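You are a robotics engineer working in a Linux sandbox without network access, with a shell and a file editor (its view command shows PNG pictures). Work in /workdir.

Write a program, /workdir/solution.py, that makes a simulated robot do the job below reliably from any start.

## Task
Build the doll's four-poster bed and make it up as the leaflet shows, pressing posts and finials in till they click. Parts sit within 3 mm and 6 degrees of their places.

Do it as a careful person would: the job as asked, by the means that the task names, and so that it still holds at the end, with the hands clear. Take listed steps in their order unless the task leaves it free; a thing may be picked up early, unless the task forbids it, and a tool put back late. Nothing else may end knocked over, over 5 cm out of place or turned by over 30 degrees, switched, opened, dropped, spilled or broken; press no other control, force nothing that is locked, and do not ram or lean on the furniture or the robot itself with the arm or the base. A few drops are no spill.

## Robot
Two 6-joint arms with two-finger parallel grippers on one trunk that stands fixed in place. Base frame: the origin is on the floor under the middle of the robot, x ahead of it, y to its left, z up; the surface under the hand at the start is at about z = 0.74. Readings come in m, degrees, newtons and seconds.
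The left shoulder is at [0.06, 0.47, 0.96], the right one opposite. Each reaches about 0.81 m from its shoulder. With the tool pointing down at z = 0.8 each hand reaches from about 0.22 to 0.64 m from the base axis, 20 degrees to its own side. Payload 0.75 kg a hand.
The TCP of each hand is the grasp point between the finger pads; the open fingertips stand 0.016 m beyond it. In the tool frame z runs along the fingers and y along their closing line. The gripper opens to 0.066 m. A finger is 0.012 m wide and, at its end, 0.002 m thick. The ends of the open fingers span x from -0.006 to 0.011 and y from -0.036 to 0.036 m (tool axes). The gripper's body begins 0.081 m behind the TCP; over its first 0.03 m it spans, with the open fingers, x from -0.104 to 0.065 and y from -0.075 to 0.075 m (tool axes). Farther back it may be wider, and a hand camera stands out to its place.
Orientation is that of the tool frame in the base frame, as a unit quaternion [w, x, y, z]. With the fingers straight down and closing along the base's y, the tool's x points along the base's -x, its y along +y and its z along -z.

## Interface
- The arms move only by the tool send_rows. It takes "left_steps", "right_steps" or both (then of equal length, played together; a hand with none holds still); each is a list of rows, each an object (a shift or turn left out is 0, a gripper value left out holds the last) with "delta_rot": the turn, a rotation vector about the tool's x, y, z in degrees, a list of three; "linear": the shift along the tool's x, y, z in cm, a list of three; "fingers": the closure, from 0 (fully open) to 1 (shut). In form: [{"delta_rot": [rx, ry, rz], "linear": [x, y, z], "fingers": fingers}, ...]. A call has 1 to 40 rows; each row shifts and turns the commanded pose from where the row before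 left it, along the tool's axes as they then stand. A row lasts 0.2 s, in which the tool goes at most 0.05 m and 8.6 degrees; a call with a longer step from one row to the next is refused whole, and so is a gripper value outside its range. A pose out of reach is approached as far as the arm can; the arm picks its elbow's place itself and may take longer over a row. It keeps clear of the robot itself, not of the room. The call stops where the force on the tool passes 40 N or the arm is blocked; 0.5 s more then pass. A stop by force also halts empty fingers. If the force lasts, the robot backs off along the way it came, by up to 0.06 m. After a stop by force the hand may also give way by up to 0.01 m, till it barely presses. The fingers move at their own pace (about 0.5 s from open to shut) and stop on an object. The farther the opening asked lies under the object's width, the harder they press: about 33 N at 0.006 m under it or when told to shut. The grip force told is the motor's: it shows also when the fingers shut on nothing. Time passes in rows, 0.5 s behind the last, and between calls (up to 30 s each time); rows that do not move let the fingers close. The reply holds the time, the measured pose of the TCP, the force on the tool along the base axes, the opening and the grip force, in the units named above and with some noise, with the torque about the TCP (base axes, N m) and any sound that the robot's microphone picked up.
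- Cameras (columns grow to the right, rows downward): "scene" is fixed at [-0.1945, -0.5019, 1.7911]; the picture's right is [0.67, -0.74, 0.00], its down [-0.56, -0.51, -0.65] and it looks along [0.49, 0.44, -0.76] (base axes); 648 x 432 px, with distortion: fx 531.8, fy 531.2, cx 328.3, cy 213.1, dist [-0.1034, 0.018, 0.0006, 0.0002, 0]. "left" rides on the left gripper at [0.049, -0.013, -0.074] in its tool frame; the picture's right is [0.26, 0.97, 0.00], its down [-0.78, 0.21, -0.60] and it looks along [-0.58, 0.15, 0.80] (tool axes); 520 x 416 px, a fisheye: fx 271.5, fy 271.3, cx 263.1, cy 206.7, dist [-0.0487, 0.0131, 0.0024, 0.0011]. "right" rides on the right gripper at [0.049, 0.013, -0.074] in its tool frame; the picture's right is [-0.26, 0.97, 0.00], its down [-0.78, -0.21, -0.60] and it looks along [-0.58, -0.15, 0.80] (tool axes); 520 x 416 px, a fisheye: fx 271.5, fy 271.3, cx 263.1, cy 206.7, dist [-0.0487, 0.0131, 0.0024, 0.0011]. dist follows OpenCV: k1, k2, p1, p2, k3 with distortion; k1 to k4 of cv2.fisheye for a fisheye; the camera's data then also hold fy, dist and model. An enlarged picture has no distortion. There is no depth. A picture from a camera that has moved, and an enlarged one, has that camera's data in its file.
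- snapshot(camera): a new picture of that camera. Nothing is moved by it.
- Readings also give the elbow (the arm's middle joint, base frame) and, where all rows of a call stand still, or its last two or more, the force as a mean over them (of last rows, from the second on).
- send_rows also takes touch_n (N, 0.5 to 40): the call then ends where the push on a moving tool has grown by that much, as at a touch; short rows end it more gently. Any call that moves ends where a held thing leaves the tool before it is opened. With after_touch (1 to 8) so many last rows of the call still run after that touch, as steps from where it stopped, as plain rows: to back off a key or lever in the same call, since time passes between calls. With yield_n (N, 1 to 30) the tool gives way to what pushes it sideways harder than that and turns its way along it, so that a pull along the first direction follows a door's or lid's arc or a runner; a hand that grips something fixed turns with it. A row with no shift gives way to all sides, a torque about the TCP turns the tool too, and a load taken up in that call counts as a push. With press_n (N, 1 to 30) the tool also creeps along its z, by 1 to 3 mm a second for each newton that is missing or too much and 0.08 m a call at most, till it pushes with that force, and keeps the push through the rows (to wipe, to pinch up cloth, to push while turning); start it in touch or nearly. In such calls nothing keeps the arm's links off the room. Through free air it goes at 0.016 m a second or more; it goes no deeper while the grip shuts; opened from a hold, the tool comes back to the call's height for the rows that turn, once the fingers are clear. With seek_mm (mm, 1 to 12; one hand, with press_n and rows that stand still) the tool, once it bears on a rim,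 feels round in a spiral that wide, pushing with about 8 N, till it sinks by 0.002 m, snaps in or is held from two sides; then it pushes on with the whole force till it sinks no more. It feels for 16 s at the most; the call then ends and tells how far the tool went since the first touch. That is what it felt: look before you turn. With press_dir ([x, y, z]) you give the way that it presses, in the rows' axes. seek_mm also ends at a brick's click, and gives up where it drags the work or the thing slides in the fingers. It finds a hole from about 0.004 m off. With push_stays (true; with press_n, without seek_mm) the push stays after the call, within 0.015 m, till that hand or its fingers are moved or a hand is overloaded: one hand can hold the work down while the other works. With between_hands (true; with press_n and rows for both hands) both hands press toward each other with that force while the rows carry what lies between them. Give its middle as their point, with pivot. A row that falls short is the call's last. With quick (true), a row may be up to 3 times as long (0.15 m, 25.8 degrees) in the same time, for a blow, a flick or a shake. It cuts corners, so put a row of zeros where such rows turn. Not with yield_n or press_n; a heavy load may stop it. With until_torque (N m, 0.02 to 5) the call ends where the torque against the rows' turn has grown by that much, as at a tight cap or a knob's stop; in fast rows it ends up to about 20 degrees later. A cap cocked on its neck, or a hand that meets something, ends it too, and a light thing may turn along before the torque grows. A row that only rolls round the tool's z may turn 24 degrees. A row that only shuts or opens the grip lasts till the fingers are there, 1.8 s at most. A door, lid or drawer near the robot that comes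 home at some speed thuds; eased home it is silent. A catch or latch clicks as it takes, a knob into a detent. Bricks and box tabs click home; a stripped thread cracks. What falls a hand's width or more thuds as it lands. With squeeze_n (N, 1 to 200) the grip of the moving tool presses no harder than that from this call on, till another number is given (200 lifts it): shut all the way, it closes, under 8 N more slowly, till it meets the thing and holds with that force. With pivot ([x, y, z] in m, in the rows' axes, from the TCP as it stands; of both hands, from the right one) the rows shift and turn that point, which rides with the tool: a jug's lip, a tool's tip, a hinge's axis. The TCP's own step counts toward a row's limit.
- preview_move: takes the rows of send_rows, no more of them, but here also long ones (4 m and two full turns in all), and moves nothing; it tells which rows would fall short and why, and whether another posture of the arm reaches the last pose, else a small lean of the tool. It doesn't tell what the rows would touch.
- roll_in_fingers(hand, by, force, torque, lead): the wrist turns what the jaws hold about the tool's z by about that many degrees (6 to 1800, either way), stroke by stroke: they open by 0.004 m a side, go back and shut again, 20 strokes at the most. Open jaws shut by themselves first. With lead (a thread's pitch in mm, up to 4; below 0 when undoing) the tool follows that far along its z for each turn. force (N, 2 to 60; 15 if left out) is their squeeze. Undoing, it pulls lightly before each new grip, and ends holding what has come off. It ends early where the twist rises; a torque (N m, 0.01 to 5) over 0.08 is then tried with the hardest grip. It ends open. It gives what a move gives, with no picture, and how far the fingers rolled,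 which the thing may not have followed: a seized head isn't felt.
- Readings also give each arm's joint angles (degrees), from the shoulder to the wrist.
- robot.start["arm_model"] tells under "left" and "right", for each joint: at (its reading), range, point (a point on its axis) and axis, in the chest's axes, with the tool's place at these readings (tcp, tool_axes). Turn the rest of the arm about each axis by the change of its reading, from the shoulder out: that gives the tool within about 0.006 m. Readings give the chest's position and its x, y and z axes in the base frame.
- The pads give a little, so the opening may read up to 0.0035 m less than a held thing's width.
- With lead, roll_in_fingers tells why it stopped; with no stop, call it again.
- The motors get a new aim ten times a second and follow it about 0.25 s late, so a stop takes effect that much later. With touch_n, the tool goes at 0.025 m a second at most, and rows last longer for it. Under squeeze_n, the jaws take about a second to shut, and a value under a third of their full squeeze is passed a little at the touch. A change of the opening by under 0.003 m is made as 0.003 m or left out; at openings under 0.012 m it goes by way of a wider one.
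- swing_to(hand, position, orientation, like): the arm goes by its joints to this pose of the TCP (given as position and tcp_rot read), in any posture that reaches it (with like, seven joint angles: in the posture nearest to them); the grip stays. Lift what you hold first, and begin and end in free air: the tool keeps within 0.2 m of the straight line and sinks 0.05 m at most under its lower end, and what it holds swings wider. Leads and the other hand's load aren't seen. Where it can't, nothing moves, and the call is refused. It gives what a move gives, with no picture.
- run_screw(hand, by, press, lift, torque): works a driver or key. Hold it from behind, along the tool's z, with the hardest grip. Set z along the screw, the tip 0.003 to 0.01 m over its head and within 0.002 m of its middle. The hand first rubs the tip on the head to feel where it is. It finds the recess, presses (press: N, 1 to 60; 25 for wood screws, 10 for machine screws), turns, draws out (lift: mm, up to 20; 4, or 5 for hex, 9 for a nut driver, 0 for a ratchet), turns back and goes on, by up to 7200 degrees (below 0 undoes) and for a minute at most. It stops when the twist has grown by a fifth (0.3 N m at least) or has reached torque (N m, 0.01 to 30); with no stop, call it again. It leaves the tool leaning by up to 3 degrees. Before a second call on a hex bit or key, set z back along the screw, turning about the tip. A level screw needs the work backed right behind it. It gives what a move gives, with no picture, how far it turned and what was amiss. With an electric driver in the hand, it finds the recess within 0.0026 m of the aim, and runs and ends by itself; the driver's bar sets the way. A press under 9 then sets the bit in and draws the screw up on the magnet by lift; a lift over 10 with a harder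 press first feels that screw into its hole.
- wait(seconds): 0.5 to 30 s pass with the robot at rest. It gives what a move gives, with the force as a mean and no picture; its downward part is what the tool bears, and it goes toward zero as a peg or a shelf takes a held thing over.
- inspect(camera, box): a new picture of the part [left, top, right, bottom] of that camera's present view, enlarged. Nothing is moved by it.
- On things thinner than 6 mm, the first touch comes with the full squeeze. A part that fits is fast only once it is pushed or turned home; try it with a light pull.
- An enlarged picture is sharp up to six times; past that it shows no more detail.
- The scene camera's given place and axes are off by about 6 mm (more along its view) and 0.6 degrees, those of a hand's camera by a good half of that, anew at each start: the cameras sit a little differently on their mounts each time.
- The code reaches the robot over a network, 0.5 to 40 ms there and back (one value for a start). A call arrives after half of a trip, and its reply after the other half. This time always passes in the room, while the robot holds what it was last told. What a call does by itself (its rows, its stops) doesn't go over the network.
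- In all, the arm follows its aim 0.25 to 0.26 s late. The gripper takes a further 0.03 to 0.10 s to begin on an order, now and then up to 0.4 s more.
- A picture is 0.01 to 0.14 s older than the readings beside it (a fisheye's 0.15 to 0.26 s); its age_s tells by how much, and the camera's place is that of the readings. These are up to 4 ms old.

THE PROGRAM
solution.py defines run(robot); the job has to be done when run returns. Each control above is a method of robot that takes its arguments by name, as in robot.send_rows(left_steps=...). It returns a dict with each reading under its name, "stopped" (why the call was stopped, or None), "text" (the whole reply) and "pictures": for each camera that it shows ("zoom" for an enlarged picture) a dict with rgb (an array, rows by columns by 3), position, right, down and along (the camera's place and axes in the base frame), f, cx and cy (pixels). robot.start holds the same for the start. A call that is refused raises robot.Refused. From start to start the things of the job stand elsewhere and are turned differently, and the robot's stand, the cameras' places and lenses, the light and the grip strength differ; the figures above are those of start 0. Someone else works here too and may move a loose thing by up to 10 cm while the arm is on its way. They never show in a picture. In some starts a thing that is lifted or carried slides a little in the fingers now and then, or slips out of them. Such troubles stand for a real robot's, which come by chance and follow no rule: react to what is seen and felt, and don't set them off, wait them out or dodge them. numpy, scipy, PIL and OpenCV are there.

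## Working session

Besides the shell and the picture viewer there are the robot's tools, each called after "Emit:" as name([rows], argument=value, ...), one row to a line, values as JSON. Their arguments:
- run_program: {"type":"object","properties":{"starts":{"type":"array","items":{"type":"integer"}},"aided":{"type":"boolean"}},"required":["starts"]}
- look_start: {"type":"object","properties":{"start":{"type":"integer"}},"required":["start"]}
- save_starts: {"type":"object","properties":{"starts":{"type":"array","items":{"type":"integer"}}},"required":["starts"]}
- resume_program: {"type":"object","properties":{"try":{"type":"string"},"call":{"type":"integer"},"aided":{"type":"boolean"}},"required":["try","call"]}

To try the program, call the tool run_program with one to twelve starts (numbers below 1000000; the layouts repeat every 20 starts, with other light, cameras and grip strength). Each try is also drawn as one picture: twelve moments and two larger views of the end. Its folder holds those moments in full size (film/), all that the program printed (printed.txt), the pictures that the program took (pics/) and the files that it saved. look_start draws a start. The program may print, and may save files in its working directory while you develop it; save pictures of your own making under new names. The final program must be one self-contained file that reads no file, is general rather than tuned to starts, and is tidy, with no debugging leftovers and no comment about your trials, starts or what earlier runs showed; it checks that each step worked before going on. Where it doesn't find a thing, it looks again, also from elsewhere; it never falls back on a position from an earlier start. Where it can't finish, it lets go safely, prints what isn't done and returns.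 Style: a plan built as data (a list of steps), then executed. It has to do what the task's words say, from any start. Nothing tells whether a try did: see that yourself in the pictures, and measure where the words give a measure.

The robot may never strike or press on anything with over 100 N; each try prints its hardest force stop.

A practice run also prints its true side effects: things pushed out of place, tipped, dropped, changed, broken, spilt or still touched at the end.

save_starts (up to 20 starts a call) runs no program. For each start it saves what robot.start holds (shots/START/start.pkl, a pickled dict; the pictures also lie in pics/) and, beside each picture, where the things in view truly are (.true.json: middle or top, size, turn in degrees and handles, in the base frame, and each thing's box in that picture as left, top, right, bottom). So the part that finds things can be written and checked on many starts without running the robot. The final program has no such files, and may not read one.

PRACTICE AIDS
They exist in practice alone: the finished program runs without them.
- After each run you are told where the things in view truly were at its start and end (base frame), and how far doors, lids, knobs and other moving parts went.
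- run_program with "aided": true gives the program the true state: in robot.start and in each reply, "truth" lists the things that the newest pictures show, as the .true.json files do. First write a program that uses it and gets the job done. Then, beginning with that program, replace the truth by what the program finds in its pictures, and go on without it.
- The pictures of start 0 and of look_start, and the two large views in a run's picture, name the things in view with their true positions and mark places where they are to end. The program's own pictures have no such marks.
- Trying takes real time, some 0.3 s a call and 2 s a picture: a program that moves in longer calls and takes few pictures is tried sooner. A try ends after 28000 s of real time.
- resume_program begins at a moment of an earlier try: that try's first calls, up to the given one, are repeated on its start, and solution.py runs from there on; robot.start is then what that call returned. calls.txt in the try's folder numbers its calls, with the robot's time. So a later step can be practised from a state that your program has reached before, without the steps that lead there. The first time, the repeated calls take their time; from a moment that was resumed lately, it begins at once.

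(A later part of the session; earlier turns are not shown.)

```bash
cd /workdir; cat src/d_vision.py src/e_kin.py
```

```text
# ---------------------------------------------------------------- pictures
# Mean and spread of log(R/G), log(G/B) and log brightness of each material, taken against the mat's.
COLOURS = {
    "mat": ((0.0, 0.0, -0.05), (0.04, 0.045, 0.3)),
    "table": ((0.09, 0.09, 0.4), (0.05, 0.06, 0.3)),
    "pine": ((0.30, 0.50, -0.15), (0.07, 0.13, 0.5)),
    "mahogany": ((0.56, 0.45, -0.8), (0.13, 0.17, 0.5)),
    "panel": ((0.52, 0.3, -0.7), (0.14, 0.3, 0.5)),
    "hole": ((0.45, 0.4, -1.8), (0.25, 0.3, 0.55)),
    "brass": ((0.32, 1.0, -0.5), (0.11, 0.33, 0.6)),
    "black": ((0.08, 0.08, -1.5), (0.11, 0.13, 0.5)),
    "ticking": ((0.04, 0.04, 0.2), (0.07, 0.07, 0.35)),
    "linen": ((0.09, 0.07, 0.45), (0.05, 0.06, 0.25)),
    "patchwork": ((0.2, 0.04, 0.2), (0.25, 0.12, 0.35)),
}


def tones(rgb):
    logs = np.log(np.asarray(rgb, np.float32) + 6)
    return np.stack([logs[..., 0] - logs[..., 1], logs[..., 1] - logs[..., 2], logs.mean(-1)], -1)


def likeness(tone, material):
    """From 0 to 1: how much a tone looks like the material."""
    mean, spread = COLOURS[material]
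    return 1 / (1 + ((((tone - mean) / spread) ** 2).sum(-1) / 7) ** 3)


class View:
    """A picture. Its camera's pose on the board is that of the body `camera`."""

    def __init__(self, picture, camera):
        self.camera = camera
        self.rgb = cv2.GaussianBlur(picture["rgb"].astype(np.float32), (0, 0), 0.7)
        self.size = np.array(self.rgb.shape[1::-1])
        self.f = np.array([picture["f"], picture.get("fy", picture["f"])])
        self.c = np.array([picture["cx"], picture["cy"]])
        self.lens = [*picture["dist"][::-1], 1] if picture.get("model") == "fisheye" else None
        self.mat = None

    def reduced(self, factor):
        view = copy.copy(self)
        view.size = np.round(self.size * min(factor, 1)).astype(int)
        view.rgb = cv2.resize(self.rgb, view.size.tolist(), interpolation=cv2.INTER_AREA)
        view.f, view.c = self.f * view.size / self.size, (self.c + 0.5) * view.size / self.size - 0.5
        return view

    def held_still(self):
        """The same picture, with its camera's pose fixed as it is known now."""
        view = copy.copy(self)
        view.camera = Body(local=self.camera.pose)
        return view

    @property
    def origin(self):
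        return self.camera.pose[:3, 3]

    def project(self, points):
        C = apply(inv(self.camera.pose), points)
        if self.lens is None:
            return C[..., :2] / np.maximum(C[..., 2:], 1e-4) * self.f + self.c
        off = np.minimum(np.arctan2(norm(C[..., :2]), C[..., 2]), 1.5)
        return unit(C[..., :2]) * (off * np.polyval(self.lens, off * off))[..., None] * self.f + self.c

    def rays(self, pixels):
        x = (pixels - self.c) / self.f
        off = np.arctan(norm(x))
        for _ in range(0 if self.lens is None else 6):
            off = norm(x) / np.polyval(self.lens, off * off)
        return np.c_[unit(x) * np.sin(off)[:, None], np.cos(off)] @ self.camera.pose[:3, :3].T

    def shows(self, pixels, margin=4):
        inside = (pixels > margin).all(-1) & (pixels < self.size - 1 - margin).all(-1)
        return inside if self.lens is None else inside & (norm(pixels - self.c) < self.f[0] - margin)

    def colour(self, pixels):
        pixels = pixels.astype(np.float32)
        return cv2.remap(self.rgb, pixels[..., 0], pixels[..., 1], cv2.INTER_LINEAR, borderMode=cv2.BORDER_REPLICATE)

    def tone(self, pixels):
        return tones(self.colour(pixels)) - self.mat

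    def balance(self, bodies, known=None):
        """Take the mat's tone from the picture; `known` is its tone in this camera's earlier ones."""
        grid = np.stack(np.meshgrid(*[np.linspace(5, s - 6, 48) for s in self.size]), -1).reshape(-1, 2)
        grid = grid[self.shows(grid)]
        tone = tones(self.colour(grid[None])[0])
        material = cast(bodies, self.origin, self.rays(grid))[1]
        if known is None:
            greys = tone[(material == "mat") & (tone[:, 2] > 4) & (norm(tone[:, :2]) < 0.25)]
            if len(greys) >= 20:
                bluest = greys[np.argsort(greys[:, :2].sum(1))[:len(greys) // 2]]
                self.mat = np.median(bluest, 0)
            return
        levels = []
        for name, offset in (("mat", 0), ("pine", -0.05)):
            mean, spread = COLOURS[name]
            fits = (material == name) & (norm((tone - known - mean)[:, :2] / spread[:2]) < 1.5) & (tone[:, 2] > 3.9)
            levels = np.r_[levels, tone[fits, 2] - offset]
        self.mat = np.r_[known[:2], np.median(levels) if len(levels) >= 20 else known[2]]


def outline(view, bodies, fitted, spacing):
    """Points on the edges of the fitted bodies that this view should show, and what lies on their two sides."""
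    origin, found = view.origin, []
    for number, body in enumerate(bodies):
        if body not in fitted:
            continue
        local = apply(inv(body.pose), origin)
        for solid in body.solids:
            facing = np.einsum("esk,ek->es", solid.sides, local - solid.ends[:, 0]) > 0
            crease = facing.all(1) & ((solid.sides[:, 0] * solid.sides[:, 1]).sum(1) < 0.5)
            ends = apply(body.pose, solid.ends[(facing[:, 0] != facing[:, 1]) | crease])
            along = ends[:, 1] - ends[:, 0]
            sight = ends.mean(1) - origin
            counts = norm(np.cross(along, unit(sight))) / norm(sight) * view.f[0] / spacing + 1e-9
            marks = np.arange(0.5, counts.sum())
            i = np.searchsorted(np.cumsum(counts), marks)
            share = (np.cumsum(counts)[i] - marks) / counts[i]
            found.append(np.c_[ends[i, 1] - share[:, None] * along[i], unit(along[i]), np.full(len(i), number)])
    found = np.concatenate(found)
    found = found[view.shows(view.project(found[:, :3]), 6)]
    points, pixels = found[:, :3], view.project(found[:, :3])
    normals = unit(view.project(points + 1e-4 * found[:, 3:6]) - pixels)[:, ::-1] * [1, -1]
    probes = np.concatenate([pixels + k * normals for k in (-2, 2, -0.1, 0.1)])
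    depth, material, face, _ = (a.reshape(4, len(points), *a.shape[1:]) for a in cast(bodies, origin, view.rays(probes)))
    beyond = depth[2:] - norm(points - origin)
    good = (beyond.min(0) > -2 * MM) & (np.abs(beyond).min(0) < 2 * MM) & (material[:2] == material[2:]).all(0)
    for a, b in ((0, 1), (2, 3)):
        good &= (material[a] != material[b]) | ((face[a] * face[b]).sum(1) < 0.5)
    return points[good], pixels[good], normals[good], material[:2, good], found[good, 6].astype(int)


def find_edges(view, pixels, normals, materials, reach):
    """How far along its normal each edge lies in the picture, and how sure that is (0 to 1)."""
    steps = np.arange(-reach - 2.5, reach + 2.6, 0.5)
    line = pixels[:, None] + steps[:, None] * normals[:, None]
    along = (normals[:, ::-1] * [1, -1])[:, None]
    profile = np.mean([view.colour(line + k * along) for k in (-1.5, 0, 1.5)], 0)
    slope = norm(profile[:, 2:] - profile[:, :-2])
    tone = tones(profile) - view.mat
    match = np.ones((2, *tone.shape[:2]))
    for side, name in itertools.product((0, 1), set(materials.ravel()) - {""}):
        rows = materials[side] == name
        match[side, rows] = likeness(tone[rows], name)
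    before, after = match[0, :, :-10], match[1, :, 10:]
    plain = np.isin(materials, ("", "mat", "table"))[:, :, None]
    agree = np.maximum(before, 0.25 * plain[0]) * np.maximum(after, 0.25 * plain[1])
    agree *= view.shows(line[:, 5:-5], 3)
    for side, shift in ((0, slice(None, -10)), (1, slice(10, None))):
        expected = np.isin(materials[side], ("black", "hole", "mahogany", "panel"))[:, None]
        agree *= np.where(expected, 1, 1 - likeness(tone[:, shift], "black"))
    left, middle, right = slope[:, 3:-5], slope[:, 4:-4], slope[:, 5:-3]
    sure = agree * ((middle > left) & (middle >= right)) * middle ** 2 / (middle ** 2 + 60)
    best = (sure * np.sqrt(middle) * np.exp(-(steps[5:-5] / reach) ** 2)).argmax(1)
    a, b, c, sure = (v[np.arange(len(best)), best] for v in (left, middle, right, sure))
    sure = sure * np.where(materials[0] == materials[1], 0.4, 1)
    return steps[5:-5][best] + np.clip(0.25 * (a - c) / np.minimum(a - 2 * b + c, -1e-6), -0.5, 0.5), sure


def fit(views, bodies, fitted, unknowns, reaches):
    """Move the unknown poses till the fitted bodies' edges lie on those in the pictures.

    unknowns maps a body to the covariance of its present pose; reaches are the search widths in
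    degrees, round by round. Gives each unknown's new covariance, and for each fitted body the
    number of its edge points that were found and that were looked for.
    """
    nodes = list(unknowns)
    prior = {node: node.local for node in nodes}
    stiffness = block_diag(*(np.linalg.inv(unknowns[node]) for node in nodes))
    for width in np.radians(reaches):
        found = [np.zeros((0, len(stiffness) + 4))]
        for view in (view.reduced(7 / (width * view.f[0])) for view in views):
            reach = max(width * view.f[0], 2.5)
            points, pixels, normals, materials, owner = outline(view, bodies, fitted, 4)
            if not len(points):
                continue
            offset, sure = find_edges(view, pixels, normals, materials, reach)
            push = np.stack([((view.project(points + 1e-5 * e) - pixels) * normals).sum(1) for e in np.eye(3)], 1) * 1e5
            columns = [offset, sure, owner, np.full(len(points), reach)]
            for node in nodes:
                moves = np.array([body.rides_on(node) for body in bodies])[owner] - 1.0 * view.camera.rides_on(node)
                axes = node.parent.pose[:3, :3] if node.parent else np.eye(3)
                columns.append(moves[:, None] * np.c_[push @ axes, np.cross(points - node.pose[:3, 3], push) @ axes])
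            found.append(np.column_stack(columns))
        found = np.concatenate(found)
        (offsets, weights, owners, reach), rows = found[:, :4].T, found[:, 4:]
        pull = stiffness @ np.concatenate([gap(node.local, prior[node]) for node in nodes])
        step = np.zeros(len(pull))
        for share in np.geomspace(0.7, 0.2, 5):
            scale = np.maximum(share * reach, 0.7)
            weight = weights / (1 + ((offsets - rows @ step) / scale) ** 2) ** 2 / (1 + scale ** 2) / 2
            information = rows.T @ (rows * weight[:, None]) + stiffness
            step = np.linalg.solve(information, rows.T @ (weight * offsets) + pull)
        for k, node in enumerate(nodes):
            node.local = nudged(node.local, step[6 * k:6 * k + 6])
    hits = (np.abs(offsets - rows @ step) < np.maximum(0.35 * reach, 1.2)) & (weights > 0.12)
    counts = {body: (int(hits[owners == n].sum()), int((owners == n).sum()))
              for n, body in enumerate(bodies) if body in fitted}
    covariance = np.linalg.inv(information)
    return {node: covariance[6 * k:6 * k + 6, 6 * k:6 * k + 6] for k, node in enumerate(nodes)}, counts


# ---------------------------------------------------------------- the arms' geometry
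# Joints: waist, shoulder, elbow, forearm roll, wrist pitch, wrist roll; in radians, about z or y of the link before.
HANDS = ("left", "right")
SHOULDERS = {"left": np.array([0.06, 0.47, 0.96]), "right": np.array([0.06, -0.47, 0.96])}
AXES = np.array([Z, Y, Y, Z, Y, Z])
LINKS = np.array([[0, 0, 0], [0.0595, 0, 0.3], [0, 0, 0.2], [0, 0, 0.1], [0, 0, 0.0697], [0, 0, 0.13]])
LIMITS = np.radians([[-85, 85], [-60, 68], [19, 165], [-160, 160], [9, 122], [-170, 170]])
LINK_MASSES = np.array([0, 0.79, 0.32, 0.41, 0.12, 0.71])


def link_frames(hand, q):
    """For each joint, the pose of its link in the base frame; the last is the tool's."""
    frames, p, R = [], SHOULDERS[hand], np.eye(3)
    for axis, link, c, s in zip(AXES, LINKS, np.cos(q), np.sin(q)):
        R = R @ (np.array([[c, 0, s], [0, 1, 0], [-s, 0, c]]) if axis[1] else np.array([[c, -s, 0], [s, c, 0], [0, 0, 1]]))
        frames.append(frame(p, R))
        p = p + R @ link
    return np.array([*frames, frame(p, R)])


def chain(hand, q):
    """The joints' points and axes, and the tool's pose, in the base frame."""
    frames = link_frames(hand, q)
    return frames[:6, :3, 3], np.einsum("jab,jb->ja", frames[:6, :3, :3], AXES), frames[6]


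def tool_pose(hand, q):
    return link_frames(hand, q)[6]


def jacobian(hand, q):
    points, axes, tool = chain(hand, q)
    return np.r_[np.cross(axes, tool[:3, 3] - points).T, axes.T]


def gravity_torques(hand, q):
    points, axes, tool = chain(hand, q)
    ends = np.r_[points[1:], [tool[:3, 3] - 0.04 * tool[:3, 2]]]
    middles = 0.35 * points + 0.65 * ends
    return np.array([axes[j] @ np.cross(LINK_MASSES[j:] @ (middles[j:] - points[j]), -9.81 * Z) for j in range(6)])


def joints_for(hand, T):
    """The joint angles for one tool pose or an array of them; NaN where it is too far."""
    x, y, h = np.moveaxis(T[..., :3, 3] - (LINKS[4, 2] + LINKS[5, 2]) * T[..., :3, 2] - SHOULDERS[hand], -1, 0)
    upper, fore, kink = norm(LINKS[1]), LINKS[2, 2] + LINKS[3, 2], np.arctan2(LINKS[1, 0], LINKS[1, 2])
    cosine = (x * x + y * y + h * h - upper ** 2 - fore ** 2) / (2 * upper * fore)
    waist, fold = np.arctan2(y, x), np.arccos(np.where(np.abs(cosine) > 1, np.nan, cosine))
    lean = np.arctan2(np.hypot(x, y), h) - np.arctan2(fore * np.sin(fold), upper + fore * cosine)
    c, s, cw, sw = np.cos(lean + fold), np.sin(lean + fold), np.cos(waist), np.sin(waist)
    forearm = np.stack([c * cw, c * sw, -s, -sw, cw, 0 * c, s * cw, s * sw, c], -1).reshape(*np.shape(c), 3, 3)
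    W = forearm @ T[..., :3, :3]
    return np.stack([waist, lean - kink, fold + kink, np.arctan2(W[..., 1, 2], W[..., 0, 2]),
                     np.arccos(np.clip(W[..., 2, 2], -1, 1)), np.arctan2(W[..., 2, 1], -W[..., 2, 0])], -1)


def slack(q):
    """How many degrees the joints have left to their limits; below 0 where out of reach."""
    return np.degrees(np.nan_to_num(np.minimum(q - LIMITS[:, 0], LIMITS[:, 1] - q), nan=-1.0).min(-1))


# The hand, in mm of the tool's frame.
TIP = np.array([3.4, 0, 16]) * MM
FULL_OPENING = 66 * MM


def camera_mount(hand):
    a = 1 if hand == "left" else -1
    axes = np.c_[[a * 0.256, 0.9666, 0], [-0.776, a * 0.206, -0.597], [-0.577, a * 0.153, 0.802]]
    return frame(np.array([48.8, -a * 13, -74.2]) * MM, Rotation.from_matrix(axes).as_matrix())


def finger_solids(side):
    """A shut finger's tip and its root."""
    sections = [(16, -1.54, 8.34, -0.13, 1.73), (-28, -17.56, 16.92, 4.39, 21.58), (-33, -19.4, 17.9, 4.9, 23.5),
                (-50, -27, 28, 6.7, 26.3), (-81, -21, 21, 7.5, 28)]
    corners = [[(x, side * y, s[0]) for x in s[1:3] for y in s[3:]] for s in sections]
    return [Solid(np.concatenate(corners[:2]), "black"), Solid(np.concatenate(corners[1:]), "black")]


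@functools.cache
def palm_solids(hand):
    """What lies behind the fingers, with some mm to spare: rail, motor, the two cameras."""
    side = -13 if hand == "left" else 13
    mount = [(-36, -112), (-36, -138), (-78, -143), (-119, -121), (-107, -90), (-70, -106)]
    cube = [(20, -94), (50, -100), (71, -82), (60, -66), (38, -79), (20, -84)]
    return [box((-26, 26), (-79, 79), (-104, -77), "black"), box((-41, 35), (-34, 34), (-104, -80), "black"),
            box((-41, 30), (-38, 38), (-215, -104), "black"),
            Solid([(x, y, z) for x, z in mount for y in (-27, 27)], "black"),
            Solid([(x, y, z) for x, z in cube for y in about(side, 14)], "black")]


def hand_figure(hand, T, opening):
    """The bodies of a hand at this pose: two fingers and the palm."""
    return [*(Body(FINGERS[side], T @ frame(side * opening / 2 * Y)) for side in SIDES), Body(palm_solids(hand), T)]


FINGERS = {side: finger_solids(side) for side in SIDES}
LIMB_SOLIDS = {1: [box((-30, 85), (-52, 52), (-30, 330), "black")], 2: [box((-28, 28), (-42, 42), (-30, 320), "black")]}
```

```bash
cd /workdir; cat src/f_arm.py
```

```text
# ---------------------------------------------------------------- an arm: what it reads, where it is, how it moves
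class Trouble(Exception):
    """Something did not go as meant."""


class Offsets:
    """How the tool's true pose on the board follows from the joint readings; learnt from the pictures.

    The state holds five errors for each joint (fixed, by load, two by angle, and one that holds only
    near the present posture), then nudges of the arm's foot and of the tool.
    """
    NEARBY = np.radians(0.2)

    def __init__(self, hand):
        self.hand, self.base = hand, np.eye(4)
        self.state, self.posture = np.zeros(42), np.zeros(6)
        joints = np.radians(np.r_[[2] * 6, 0, 0.12, 0.3, 0.4, 0.4, 0.1, [0.3] * 12])
        self.covariance = block_diag(np.diag(joints ** 2), np.eye(6) * self.NEARBY ** 2,
                                     spread((12, 12, 6), (0.3, 0.3, 1)), spread(0.5, 0.4))

    def fading(self, q):
        return np.r_[np.ones(24), np.full(6, np.exp(-norm(q - self.posture) / np.radians(40))), np.ones(12)]

    def terms(self, q):
        return np.hstack([np.diag(t) for t in (np.ones(6), gravity_torques(self.hand, q), np.sin(q), np.cos(q), np.ones(6))])

    def foot(self):
        shoulder = frame(SHOULDERS[self.hand])
        return self.base @ nudged(shoulder, self.state[30:36]) @ inv(shoulder)

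    def joint_errors(self, q):
        return self.terms(q) @ (self.state * self.fading(q))[:30]

    def pose(self, q):
        return self.foot() @ tool_pose(self.hand, q + self.joint_errors(q)) @ nudged(np.eye(4), self.state[36:])

    def rough_joints(self, T):
        return joints_for(self.hand, inv(self.foot()) @ T @ inv(nudged(np.eye(4), self.state[36:])))

    def joints(self, T):
        q = rough = self.rough_joints(T)
        for _ in range(3):
            q = rough - self.joint_errors(q)
        return q

    def linearised(self, q):
        T, fading = tool_pose(self.hand, q), self.fading(q)
        lever = np.eye(6)
        lever[:3, 3:] = np.cross(np.eye(3), T[:3, 3] - SHOULDERS[self.hand]).T
        effect = np.c_[jacobian(self.hand, q) @ self.terms(q), lever, block_diag(T[:3, :3], T[:3, :3])]
        effect = block_diag(self.base[:3, :3], self.base[:3, :3]) @ effect
        return effect, self.covariance * np.outer(fading, fading) + np.diag((1 - fading ** 2) * self.NEARBY ** 2)

    def doubt(self, q):
        """The covariance of the pose at these readings."""
        effect, covariance = self.linearised(q)
        return effect @ covariance @ effect.T + spread(0.15, 0.03)

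    def learn(self, q, pose, doubt):
        """Take in that the pictures narrowed the pose at these readings to this, with that covariance."""
        prior = self.doubt(q)
        effect, covariance = self.linearised(q)
        gain = covariance @ effect.T @ np.linalg.inv(prior)
        self.state, self.posture = self.state * self.fading(q), q
        for _ in range(2):
            self.state = self.state + gain @ gap(self.pose(q), pose)
        self.covariance = covariance - gain @ (prior - doubt) @ gain.T * 0.98


class Lead:
    """How far each joint's command has to lie ahead of it, against sag and friction; learnt while moving."""

    def __init__(self, hand):
        self.hand = hand
        self.state = np.radians([0] * 6 + [0, 0.16, 0.15, 0.15, 0.15, 0] + [0.35, 0.67, 0.48, 0.17, 0.15, 0.27])
        self.covariance = np.diag(np.radians(np.repeat([0.1, 0.06, 0.1], 6)) ** 2)

    def terms(self, q, way):
        return np.c_[np.eye(6), np.diag(-gravity_torques(self.hand, q)), np.diag(way + np.zeros(6))]

    def at(self, q, way):
        return self.terms(q, way) @ self.state

    def scatter(self, q):
        """The covariance with which the joints take a new command."""
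        to_joints = np.linalg.inv(jacobian(self.hand, q))
        return to_joints @ spread(0.33, 0.14) @ to_joints.T + np.radians(0.03) ** 2 * np.eye(6)

    def learn(self, q, aim, way, travel):
        drift = np.radians(np.repeat([0.01 + 0.08 * min(travel, 1), 0, 0.005 + 0.03 * min(travel, 1)], 6))
        self.covariance += np.diag(drift ** 2)
        moved = way != 0
        terms = self.terms(q, way)[moved]
        gain = self.covariance @ terms.T @ np.linalg.inv(terms @ self.covariance @ terms.T + self.scatter(q)[moved][:, moved])
        self.state += gain @ np.clip((aim - q)[moved] - terms @ self.state, *np.radians([-0.6, 0.6]))
        self.covariance -= gain @ terms @ self.covariance
        self.state[12:] = np.maximum(self.state[12:], np.radians(0.05))


class Arm:
    STIFFNESS = np.degrees([3.0, 4.6, 4.0, 1.0, 1.9, 0.5])
    DRAWS = np.random.default_rng(0).standard_normal((100, 6))

    def __init__(self, robot, hand):
        self.robot, self.hand, self.side = robot, hand, 1 if hand == "left" else -1
        self.signs = np.where(AXES[:, 2] == 1, -self.side, 1)
        self.offsets, self.lead = Offsets(hand), Lead(hand)
        self.tool = Body(palm_solids(hand))
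        self.camera = Body(local=camera_mount(hand), parent=self.tool)
        self.whole, self.mat_tone = View(robot.start["pictures"][hand], self.camera), None
        self.tips = [Body(FINGERS[side][:1], parent=self.tool) for side in SIDES]
        roots = [Body(FINGERS[side][1:], parent=tip) for side, tip in zip(SIDES, self.tips)]
        self.bodies = [self.tool, *self.tips, *roots]
        self.other, self.held, self.clicked, self.aim = None, None, False, None
        self.read(robot.start)

    def read(self, reply):
        """Take the readings: the joints are refined by the tool's position, which is given more finely."""
        q = np.radians(np.delete(reply[self.hand + "_joint angles"], 2)) * self.signs
        miss = reply[self.hand + "_position"] - tool_pose(self.hand, q)[:3, 3]
        J = jacobian(self.hand, q)[:3]
        self.q = q + J.T @ np.linalg.solve(J @ J.T + 0.1 ** 2 * np.eye(3), miss)
        self.opening = reply[self.hand + "_width"]
        self.update()

    def update(self):
        self.tool.local = self.offsets.pose(self.q)
        for side, tip in zip(SIDES, self.tips):
            tip.local = frame(side * self.opening / 2 * Y)

    def call(self, control, **arguments):
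        reply = control(**arguments)
        self.read(reply)
        self.other.read(reply)
        self.clicked |= "click" in reply["text"]
        return reply

    @property
    def pose(self):
        return self.tool.local

    def doubt(self):
        return self.offsets.doubt(self.q)

    def learn(self, doubt):
        self.offsets.learn(self.q, self.pose, doubt)
        self.update()

    def figure(self, q):
        """The bodies of the arm and of what it holds, as they would stand at these joint angles."""
        frames = self.offsets.foot() @ link_frames(self.hand, q + self.offsets.joint_errors(q))
        T = frames[6] @ nudged(np.eye(4), self.offsets.state[36:])
        bodies = hand_figure(self.hand, T, self.opening) + [Body(solids, frames[j]) for j, solids in LIMB_SOLIDS.items()]
        return bodies + [Body(self.held.solids, T @ self.held.local)] if self.held else bodies

    def take_command(self):
        """Set the command to where the arm stands, so that it is known again."""
        aim = self.q + self.lead.at(self.q, 0)
        T = tool_pose(self.hand, aim)
        x, y, z, w = Rotation.from_matrix(T[:3, :3]).as_quat().tolist()
        self.call(self.robot.swing_to, hand=self.hand, position=T[:3, 3].tolist(), orientation=[w, x, y, z],
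                  like=np.insert(np.degrees(aim) * self.signs, 2, 0).tolist())
        self.aim = aim

    def send(self, aims, rest=1):
        """Take the command through these joint angles, a row for each, or more where they lie far apart."""
        rows = []
        for aim in np.clip(aims, LIMITS[:, 0] - np.radians(3), LIMITS[:, 1] + np.radians(2)):
            for count in itertools.count(1):
                poses = [tool_pose(self.hand, q) for q in np.linspace(self.aim, aim, count + 1)]
                steps = [inv(A) @ B for A, B in zip(poses, poses[1:])]
                if all(norm(D[:3, 3]) < 0.048 and norm(rotvec(D)) < np.radians(8.4) for D in steps):
                    break
            rows += [{"linear": (100 * D[:3, 3]).tolist(), "delta_rot": np.degrees(rotvec(D)).tolist()} for D in steps]
            self.aim = aim
        rows += [{} for _ in range(rest)]
        for start in range(0, len(rows), 40):
            reply = self.call(self.robot.send_rows, **{self.hand + "_steps": rows[start:start + 40]})
            if reply["stopped"]:
                self.take_command()
                raise Trouble(f"the {self.hand} arm stopped: {reply['stopped']}")

    def follow(self, path, free=True):
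        """Move the joints through these angles. Moves in free air teach the lead."""
        start, anchor, way, aims = self.q, self.q, np.zeros(6), []
        for q in path:
            going = np.abs(q - anchor) > np.radians(0.03)
            way, anchor = np.where(going, np.sign(q - anchor), way), np.where(going, q, anchor)
            aims.append(q + self.lead.at(q, way))
        self.send(aims)
        if free:
            self.lead.learn(self.q, self.aim, way, norm(self.q - start))

    def straight(self, T, step):
        """Joint angles along the straight way to a pose on the board."""
        way = gap(self.pose, T)
        count = int(max(norm(way[:3]), 0.2 * norm(way[3:])) / step) + 1
        path = np.array([self.offsets.joints(nudged(self.pose, way * k / count)) for k in range(1, count + 1)])
        if slack(path).min() < -3:
            raise Trouble(f"the {self.hand} arm cannot reach there")
        return path

    def move(self, T, step=8 * MM, free=True):
        self.follow(self.straight(T, step), free)

    def jacobian_at(self, point):
        """How the joints move a point of the tool (in its frame), in the board's axes."""
        J = jacobian(self.hand, self.q + self.offsets.joint_errors(self.q))
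        J = block_diag(self.offsets.base[:3, :3], self.offsets.base[:3, :3]) @ J
        J[:3] += np.cross(J[3:].T, self.pose[:3, :3] @ point).T
        return J

    def settle(self, T, point, size, within, tries=6):
        """Bring a point of the tool (in its frame) to where it lies in pose T; gives the miss that is left.

        A turn counts as the shift that it gives at this size, and height counts less than the level directions.
        Of all sets of joints, that one is moved which friction and scatter leave the best chance.
        """
        weights = np.array([1, 1, 0.4, size, size, size])
        for attempt in range(tries + 1):
            miss = weights * gap(self.pose @ frame(point), T @ frame(point))
            if norm(miss) < within or attempt == tries:
                return norm(miss)
            J = weights[:, None] * self.jacobian_at(point)
            noise = self.DRAWS @ np.linalg.cholesky(self.lead.scatter(self.q) + np.radians(0.04) ** 2 * np.eye(6)).T
            play, options = self.lead.state[12:], []
            for use, share in itertools.product(list(itertools.product((0, 1), repeat=6))[1:], (0.6, 1)):
                A = J * use
                step = share * np.linalg.solve(A.T @ A + 0.015 ** 2 * np.eye(6), A.T @ miss)
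                command = step + np.sign(step) * (np.abs(step) > np.radians(0.03)) * play + noise
                options.append((norm(miss - (command - np.clip(command, -play, play)) @ J.T).mean(), step))
            self.follow([self.q + min(options, key=lambda option: option[0])[1]])

    def press(self, T, point, force):
        """Bear on pose T, so that a point of the tool (in its frame) pushes with this force."""
        q = self.offsets.joints(T)
        if slack(q) < -3:
            raise Trouble(f"the {self.hand} arm cannot press there")
        aim = q + self.lead.at(q, 0) + self.jacobian_at(point)[:3].T @ force / self.STIFFNESS
        count = int(norm(self.jacobian_at(point)[:3] @ (aim - self.aim)) / (3 * MM)) + 1
        self.send(np.linspace(self.aim, aim, count + 1)[1:], rest=3)

    def relax(self):
        """Take the load off, staying where the arm is."""
        self.send(np.linspace(self.aim, self.q + self.lead.at(self.q, 0), 4)[1:])

    def grip(self, opening, squeeze=200):
        rows = [{"fingers": float(np.clip(1 - opening / FULL_OPENING, 0, 1))}]
        self.call(self.robot.send_rows, **{self.hand + "_steps": rows}, squeeze_n=squeeze)

    def picture(self, box=None):
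        if box is None:
            reply = self.robot.snapshot(camera=self.hand)
        else:
            reply = self.robot.inspect(camera=self.hand, box=[int(edge) for edge in box])
        return View(next(iter(reply["pictures"].values())), self.camera)

    def close_up(self, points, margin=10):
        """A picture that is enlarged round these points of the board."""
        size = self.whole.size
        pixels = np.clip(self.whole.project(points), 0, size)
        half = np.clip(np.ptp(pixels, axis=0) / 2 + margin, 40, 170)
        half = np.maximum(half, 0.7 * half.max())
        middle = np.clip((pixels.min(0) + pixels.max(0)) / 2, half, size - half)
        return self.picture(np.r_[middle - half, middle + half])
```

```bash
cd /workdir; cat src/g_find.py src/h_room.py
```

```text
# ---------------------------------------------------------------- finding things whose place is not known
CELL = 1.6 * MM
ROUGHLY, CLOSELY = (4, 3, 2, 1.2, 0.7, 0.4), (1.3, 0.7, 0.35, 0.2)


def edge_field(image):
    """Each edge's strength, pointing at twice its angle, so that its two ways agree."""
    dx, dy = (cv2.Sobel(image, cv2.CV_32F, *order, scale=1 / 8).reshape(*image.shape[:2], -1) for order in ((1, 0), (0, 1)))
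    return np.stack([(dx * dx - dy * dy).sum(-1), (2 * dx * dy).sum(-1)], -1)


class Overhead:
    """A square of a picture, laid flat on the board, with the bodies that are known blanked out."""

    def __init__(self, view, bodies, centre, half):
        self.view, self.eye, self.centre, self.cells = view.held_still(), view.origin, np.r_[centre[:2], 0], int(half / CELL)
        steps = np.arange(-self.cells, self.cells + 1) * CELL
        points = self.centre + np.stack([*np.meshgrid(steps, steps), np.zeros((len(steps),) * 2)], -1)
        view = view.reduced(1.5 * norm(self.centre - self.eye) / CELL / view.f[0])
        pixels = view.project(points)
        self.tone = view.tone(pixels)
        material = cast(bodies, self.eye, unit(points[::2, ::2] - self.eye).reshape(-1, 3))[1].reshape(self.cells + 1, -1)
        material = material.repeat(2, 0).repeat(2, 1)[:-1, :-1]
        self.free = view.shows(pixels) & np.isin(material, ("mat", "table"))
        self.table = material == "table"
        field = edge_field((self.tone * [2, 1.5, 1]).astype(np.float32))
        self.edges = field / (norm(field) + 0.06 ** 2)[..., None]

    def draw(self, solids, pose, reach, value):
        """A picture of this size round the middle, with each solid filled with its value."""
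        image = np.zeros((2 * reach + 1,) * 2, np.uint8)
        for solid in sorted(solids, key=lambda solid: solid.points[:, 2].max()):
            points = apply(pose, solid.points)
            flat = self.eye + (points - self.eye) * (self.eye[2] / (self.eye[2] - points[:, 2:]))
            cells = (flat - self.centre)[:, :2] / CELL + reach
            cv2.fillConvexPoly(image, cv2.convexHull((16 * cells).astype(np.int32)), value(solid), shift=4)
        return image

    def blank(self, body):
        self.free &= cv2.dilate(self.draw(body.solids, body.pose, self.cells, lambda solid: 1), np.ones((3, 3))) == 0

    def search(self, solids, rest, yaws, count):
        """The likeliest poses of these solids, lying as in `rest` and turned by any of the yaws, with their scores."""
        solids = [solid for solid in solids if solid.material != "hole"]
        corners = apply(rest, np.concatenate([solid.points for solid in solids]))
        middle = (corners.min(0) + corners.max(0)) / 2

        def pose_at(spot, yaw):
            return frame(self.eye + (spot - self.eye) * (1 - middle[2] / self.eye[2]), turn(Z, yaw)) @ shifted(rest, -middle)

        materials = sorted({solid.material for solid in solids})
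        ground = np.where(self.table, likeness(self.tone, "table"), likeness(self.tone, "mat"))
        inner = sum(ndimage.binary_erosion(self.free & side, iterations=2) for side in (self.table, ~self.table))
        maps = [cv2.GaussianBlur((self.edges[..., k] * inner).astype(np.float32), (0, 0), 1.2) for k in (0, 1)]
        maps += [((likeness(self.tone, material) - 0.5 * ground) * self.free).astype(np.float32) for material in materials]
        reach, scores = int(1.2 * norm(corners - middle).max() / CELL) + 4, []
        for yaw in yaws:
            stencil = self.draw(solids, pose_at(self.centre, yaw), reach, lambda solid: materials.index(solid.material) + 1)
            shape = (stencil > 0).astype(np.float32)
            rim = cv2.dilate(shape, np.ones((7, 7))) - cv2.dilate(shape, np.ones((3, 3)))
            edges = edge_field(cv2.GaussianBlur(shape, (0, 0), 0.8))
            kernels = [1.5 * edges[..., k] / norm(edges).sum() for k in (0, 1)]
            kernels += [own - 0.6 * own.sum() * rim / rim.sum() for k in range(len(materials))
                        for own in [(stencil == k + 1) / shape.sum()]]
            scores.append(sum(cv2.filter2D(a, -1, b.astype(np.float32), borderType=cv2.BORDER_CONSTANT)
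                              for a, b in zip(maps, kernels)))
        best, turned_by = np.max(scores, 0), np.argmax(scores, 0)
        peaks = np.argwhere(best == ndimage.maximum_filter(best, max(reach // 2, 9)))
        peaks = peaks[np.argsort(-best[tuple(peaks.T)])[:count]]
        return [(best[i, j], pose_at(self.centre + CELL * np.array([j - self.cells, i - self.cells, 0]), yaws[turned_by[i, j]]))
                for i, j in peaks]


class Part(Body):
    """A piece of the kit. `doubt` is the covariance of its local pose."""

    def __init__(self, kind):
        super().__init__(SHAPES[kind])
        self.kind, self.doubt, self.placed = kind, None, False
        self.corners = np.concatenate([solid.points for solid in self.solids])
        self.middle = (self.corners.min(0) + self.corners.max(0)) / 2

    @property
    def centre(self):
        return apply(self.pose, self.middle)

    def unsure(self, mm, degrees):
        """A covariance for the part's pose, from how far its middle may be off and how far it may be turned."""
        lever = np.eye(6)
        lever[:3, 3:] = np.cross(np.eye(3), self.local[:3, :3] @ self.middle)
        return lever @ spread(mm, degrees) @ lever.T


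def colour_match(view, bodies, part):
    """How well the picture's colours fit the part where it should show, from 0 to 1, and on how many points."""
    pixels = view.project(apply(part.pose, part.corners))
    grid = np.stack(np.meshgrid(*np.linspace(pixels.min(0), pixels.max(0), 24).T), -1).reshape(-1, 2)
    grid = grid[view.shows(grid)]
    if not len(grid):
        return 0, 0
    _, material, _, owner = cast(bodies, view.origin, view.rays(grid))
    tone, own = view.tone(grid[None])[0], owner == bodies.index(part)
    return sum(likeness(tone[own & (material == name)], name).sum() for name in set(material[own])), own.sum()


def merit(views, bodies, part, counts):
    """From 0 to 1: how well the pictures bear out that the part is there."""
    hits, total = counts[part]
    match, points = np.sum([colour_match(view, bodies, part) for view in views], 0)
    return hits / (total + 8) * (0.6 + 0.4 * match / (points + 1))


def try_pose(views, bodies, part, pose):
    """Fit a part that was seen about here, lying flat or leaning; it is left at the best fit, whose merit is given."""
    middle = apply(pose, part.middle)
    views = [view for view in views if view.shows(view.project(middle), 0)]
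    views = sorted(views, key=lambda view: norm(view.origin - middle))[:3]
    bodies = [*(body for body in bodies if body is not part), part]
    on_board = (np.abs(apply(pose, part.corners)[:, :2]) < [0.162, 0.392]).all(1).mean()
    down = (middle - views[0].origin) / (views[0].origin - middle)[2] * -TABLE_Z * MM
    starts = [(shifted(pose, down * (on_board < 0.5)), (6, 6, 0.3), (0.5, 0.5, 15), 1)]
    if 0 < on_board < 1:
        starts.append((shifted(pose, down * 0.4), (6, 6, 4), 15, 0.93))
    if KINDS[part.kind].round:
        half_turn = frame(middle, turn(Z, 180)) @ frame(-middle)
        starts += [(frame(start[:3, 3] - pose[:3, 3]) @ half_turn @ pose, *rest) for start, *rest in starts]
    results = []
    for part.local, mm, degrees, weight in starts:
        doubt = part.unsure(mm, degrees) + (spin_doubt(part) if KINDS[part.kind].round else 0)
        doubts, counts = fit(views, bodies, [part], {part: doubt}, (1.5, 1, 0.6, 0.35))
        results.append((weight * merit(views, bodies, part, counts), part.local, doubts[part]))
    quality, part.local, part.doubt = max(results, key=lambda result: result[0])
    return quality


def spin_doubt(part):
    return 0


def identify(overheads, bodies, kind, count):
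    """Up to so many parts of this kind that the pictures show."""
    step = KINDS[kind].yaw_step
    seen = [entry for overhead in overheads for rest in KINDS[kind].rests
            for entry in overhead.search(SHAPES[kind], rest, range(0, KINDS[kind].yaw_period, step), count + 1)]
    tried, found = [], []
    for score, pose in sorted(seen, key=lambda entry: -entry[0]):
        part = Part(kind)
        middle = apply(pose, part.middle)
        if score > 0.4 and len(tried) < count + 2 and all(norm(middle - other.centre) > 12 * MM for _, other, *_ in tried):
            quality = try_pose([overhead.view for overhead in overheads], bodies, part, pose)
            tried.append((quality * score, part, score, quality))
    for quality, part, *_ in sorted(tried, key=lambda entry: -entry[0]):
        if quality > 0.3 and len(found) < count and all(norm(part.centre - other.centre) > 9 * MM for other in found):
            found.append(part)
            for overhead in overheads:
                overhead.blank(part)
    identify.tried = tried
    return found


# ---------------------------------------------------------------- the two arms among the things
PARKED = np.radians([0, -25, 115, 0, 80, 0])
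UPPER_PICTURE, FINGER_PICTURE = (90, 0, 430, 250), (120, 90, 400, 330)


def travelled(hand, path):
    """How far the hand has gone at each point of a path of joint angles; turning counts too."""
    poses = np.array([tool_pose(hand, q) for q in path])
    steps = norm(np.diff(poses[:, :3, 3], axis=0)) + 0.09 * norm(np.diff(poses[:, :3, :3], axis=0).reshape(-1, 9))
    return np.r_[0, np.cumsum(steps)]


def paced(hand, corners, pace):
    """Joint angles along a path, each with its distance from the start and the end; pace gives the step from these."""
    fine = np.concatenate([np.linspace(a, b, 12) for a, b in zip(corners, corners[1:])])
    along, at, stops = travelled(hand, fine), 0, []
    while at < along[-1]:
        at = min(at + pace(at, along[-1] - at), along[-1])
        stops.append((np.array([np.interp(at, along, joint) for joint in fine.T]), at, along[-1] - at))
    return stops


def raised(hand, q, height):
    """Joint angles that hold the hand higher, and a little nearer to the shoulder."""
    T = tool_pose(hand, q)
    lifted = joints_for(hand, shifted(T, height * (Z - 0.2 * unit(T[:3, 3] - SHOULDERS[hand]))))
    if slack(lifted) > 0 and np.abs(lifted - q).max() < 0.8:
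        return lifted
    return np.clip(q + height * np.array([0, -2.3, 1, 0, 1, 0]), *LIMITS.T)


class Room:
    def __init__(self, robot):
        self.robot, self.parts = robot, []
        self.board, self.surround = Body(board_solids()), Body(surround_solids())
        self.arms = [Arm(robot, hand) for hand in HANDS]
        self.arms[0].other, self.arms[1].other = self.arms[::-1]

    def things(self, *without):
        """All that stands or lies about."""
        return [self.board, self.surround, *(part for part in self.parts if not part.parent and part not in without)]

    def bodies(self):
        return [self.board, self.surround, *self.parts, *self.arms[0].bodies, *self.arms[1].bodies]

    # ------------------------------------------------ moving
    def route(self, arm, goal):
        """Corners of a way to the goal that keeps clear of everything, the more so the farther from its ends."""
        tests = [(Obstacles(self.things()), 16 * MM), (Obstacles(arm.other.figure(arm.other.q)), 35 * MM)]
        ends = [[obstacles.clearance(arm.figure(q), most) - 1.5 * MM for q in (arm.q, goal)] for obstacles, most in tests]
        if ends[1][1] < 15 * MM:
            return None
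        for up, down in sorted(itertools.product((0, 0.04, 0.08, 0.14, 0.22), repeat=2), key=sum):
            corners = [arm.q, raised(arm.hand, arm.q, up), raised(arm.hand, goal, down), goal]
            stops = paced(arm.hand, corners, lambda gone, left: np.clip(0.5 * min(gone, left), 6 * MM, 22 * MM))
            if all(obstacles.clear(figure, min(most, first + 0.2 * gone, last + 0.2 * left))
                   for q, gone, left in sorted(stops, key=lambda stop: min(stop[1:])) for figure in [arm.figure(q)]
                   for (obstacles, most), (first, last) in zip(tests, ends)):
                return corners
        return None

    def travel(self, arm, goal, then=()):
        """Take an arm to these joint angles; the other makes room for that, and for the postures that follow."""
        other = Obstacles(arm.other.figure(arm.other.q))
        corners = self.route(arm, goal) if all(other.clear(arm.figure(q), 25 * MM) for q in then) else None
        if corners is None and np.abs(arm.other.q - PARKED).max() > 0.1:
            self.drive(arm.other, self.route(arm.other, PARKED))
            corners = self.route(arm, goal)
        if corners is None:
            self.drive(arm, self.route(arm, PARKED))
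            corners = self.route(arm, goal)
        self.drive(arm, corners)

    def drive(self, arm, corners):
        if corners is None:
            raise Trouble(f"the {arm.hand} arm has no free way")
        stops = paced(arm.hand, corners, lambda gone, left: np.clip(0.5 * min(gone + 0.01, left), 8 * MM, 46 * MM))
        arm.follow([q for q, _, _ in stops] or corners[-1:])

    def vantage(self, arm, point, distance, steep, marks=(), across=None, bearing=None):
        """Joint angles from which the arm's camera sees a point over its fingers, about so many degrees downward.

        The marks should not be hidden; the sight should cross the direction `across`, and head along `bearing`.
        """
        sight = arm.camera.local[:3, :3] @ turn(X, 22) @ Z
        level = unit(np.cross(sight, X))
        to_tool = np.c_[sight, level, np.cross(sight, level)].T
        options = np.array(list(itertools.product(range(-180, 180, 15), steep + np.array([0, -10, 10, -20, -32]),
                                                  (0, -30, 30, -60, 60), distance * np.array([1, 1.2, 1.5]))))
        looks = Rotation.from_euler("ZYX", options[:, :3], degrees=True).as_matrix()
        eyes = point - options[:, 3:] * looks[:, :, 0]
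        poses = np.tile(np.eye(4), (len(options), 1, 1))
        poses[:, :3, :3] = looks @ to_tool
        poses[:, :3, 3] = eyes - poses[:, :3, :3] @ arm.camera.local[:3, 3]
        q = arm.offsets.rough_joints(poses)
        cost = np.abs(options[:, 1] - steep) / 25 + 2 * (options[:, 3] / distance - 1) + 0.15 * norm(q - arm.q)
        cost += 0.15 * np.abs(q[:, 3]) + 0.1 * np.abs(q[:, 5])
        if across is not None:
            cost += 2 * np.abs(looks[:, :, 0] @ unit(across)) ** 2
        if bearing is not None:
            cost += 1 - looks[:, :, 0] @ bearing
        usable = np.flatnonzero((slack(q) > 5) & (options[:, 1] > 12))
        hiders = [body for body in self.bodies() if not body.rides_on(arm.tool)]
        things, other = Obstacles(self.things()), Obstacles(arm.other.figure(arm.other.q))
        best, hidden = (np.inf, None), {}
        for i in usable[np.argsort(cost[usable])]:
            if cost[i] >= best[0]:
                break
            key = tuple(eyes[i].round(4))
            if len(marks) and key not in hidden:
                hidden[key] = (cast(hiders, eyes[i], unit(marks - eyes[i]))[0] < norm(marks - eyes[i]) - 12 * MM).mean()
            total = cost[i] + 5 * hidden.get(key, 0)
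            if total < best[0]:
                joints = arm.offsets.joints(poses[i])
                figure = arm.figure(joints)
                if slack(joints) > 2 and things.clear(figure, 25 * MM) and other.clear(figure, 35 * MM):
                    best = total, joints
        return best[1]

    # ------------------------------------------------ looking
    def take(self, arm, view):
        """Find the mat's tone in a new picture."""
        view.balance(self.bodies(), arm.mat_tone)
        if view.mat is None:
            raise Trouble(f"the {arm.hand} camera does not see the board")
        return view

    def locate(self, views, parts=(), reaches=CLOSELY):
        """Refine the poses of these parts, and of the arms whose cameras took the views; gives the counts of edges."""
        arms = [arm for arm in self.arms if any(view.camera is arm.camera for view in views) or arm.held in parts]
        fitted = [self.board, *(part for part in self.parts if part.placed), *parts]
        if len(arms) > 1:
            fitted += [tip for arm in arms for tip in arm.tips]
        unknowns = {**{arm.tool: arm.doubt() for arm in arms}, **{part: part.doubt for part in parts}}
        doubts, counts = fit(views, self.bodies(), fitted, unknowns, reaches)
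        for arm in arms:
            arm.learn(doubts[arm.tool])
        for part in parts:
            part.doubt = doubts[part]
        return counts

    def find_board(self, arm):
        """Look for the bed on its plate, and set the arm's idea of the board by it."""
        bed = [solid for solid in self.board.solids if np.abs(solid.points[:, 1]).max() < 0.11]
        for x, y in [(0.55, 0), (0.55, 0.15 * arm.side), (0.42, 0)]:
            arm.offsets.base = frame([-x, -y, -0.75])
            arm.update()
            self.travel(arm, self.vantage(arm, np.zeros(3), 0.38, 70))
            view = arm.picture()
            view.balance([self.board])
            if view.mat is None:
                continue
            arm.mat_tone = view.mat
            overhead = Overhead(view, [self.surround, *arm.bodies], np.zeros(3), 0.27)
            overhead.table[:] = False
            (score, pose), = overhead.search(bed, np.eye(4), range(-18, 19, 4), 1)
            arm.offsets.base = inv(pose) @ arm.offsets.base
            arm.update()
            hits, total = fit([view], self.bodies(), [self.board], {arm.tool: arm.doubt()}, ROUGHLY)[1][self.board]
            if hits > max(100, 0.35 * total):
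                return view
        raise Trouble("the board is not to be seen")

    def calibrate(self, arm):
        """Learn how the camera sits on the hand, from the fingers at two openings, and where the hand is."""
        view = self.find_board(arm)
        seen, doubt = arm.camera.pose, spread(5, 0.35)
        for opening in (FULL_OPENING, 0.012):
            arm.grip(opening)
            fingers = self.take(arm, arm.picture(FINGER_PICTURE))
            doubt = fit([fingers], arm.bodies, arm.tips, {arm.camera: doubt}, ROUGHLY)[0][arm.camera] + spread(0.2, 0.01)
        arm.tool.local = seen @ inv(arm.camera.local)
        arm.learn(spread(1.5, 0.25))
        arm.grip(FULL_OPENING)
```

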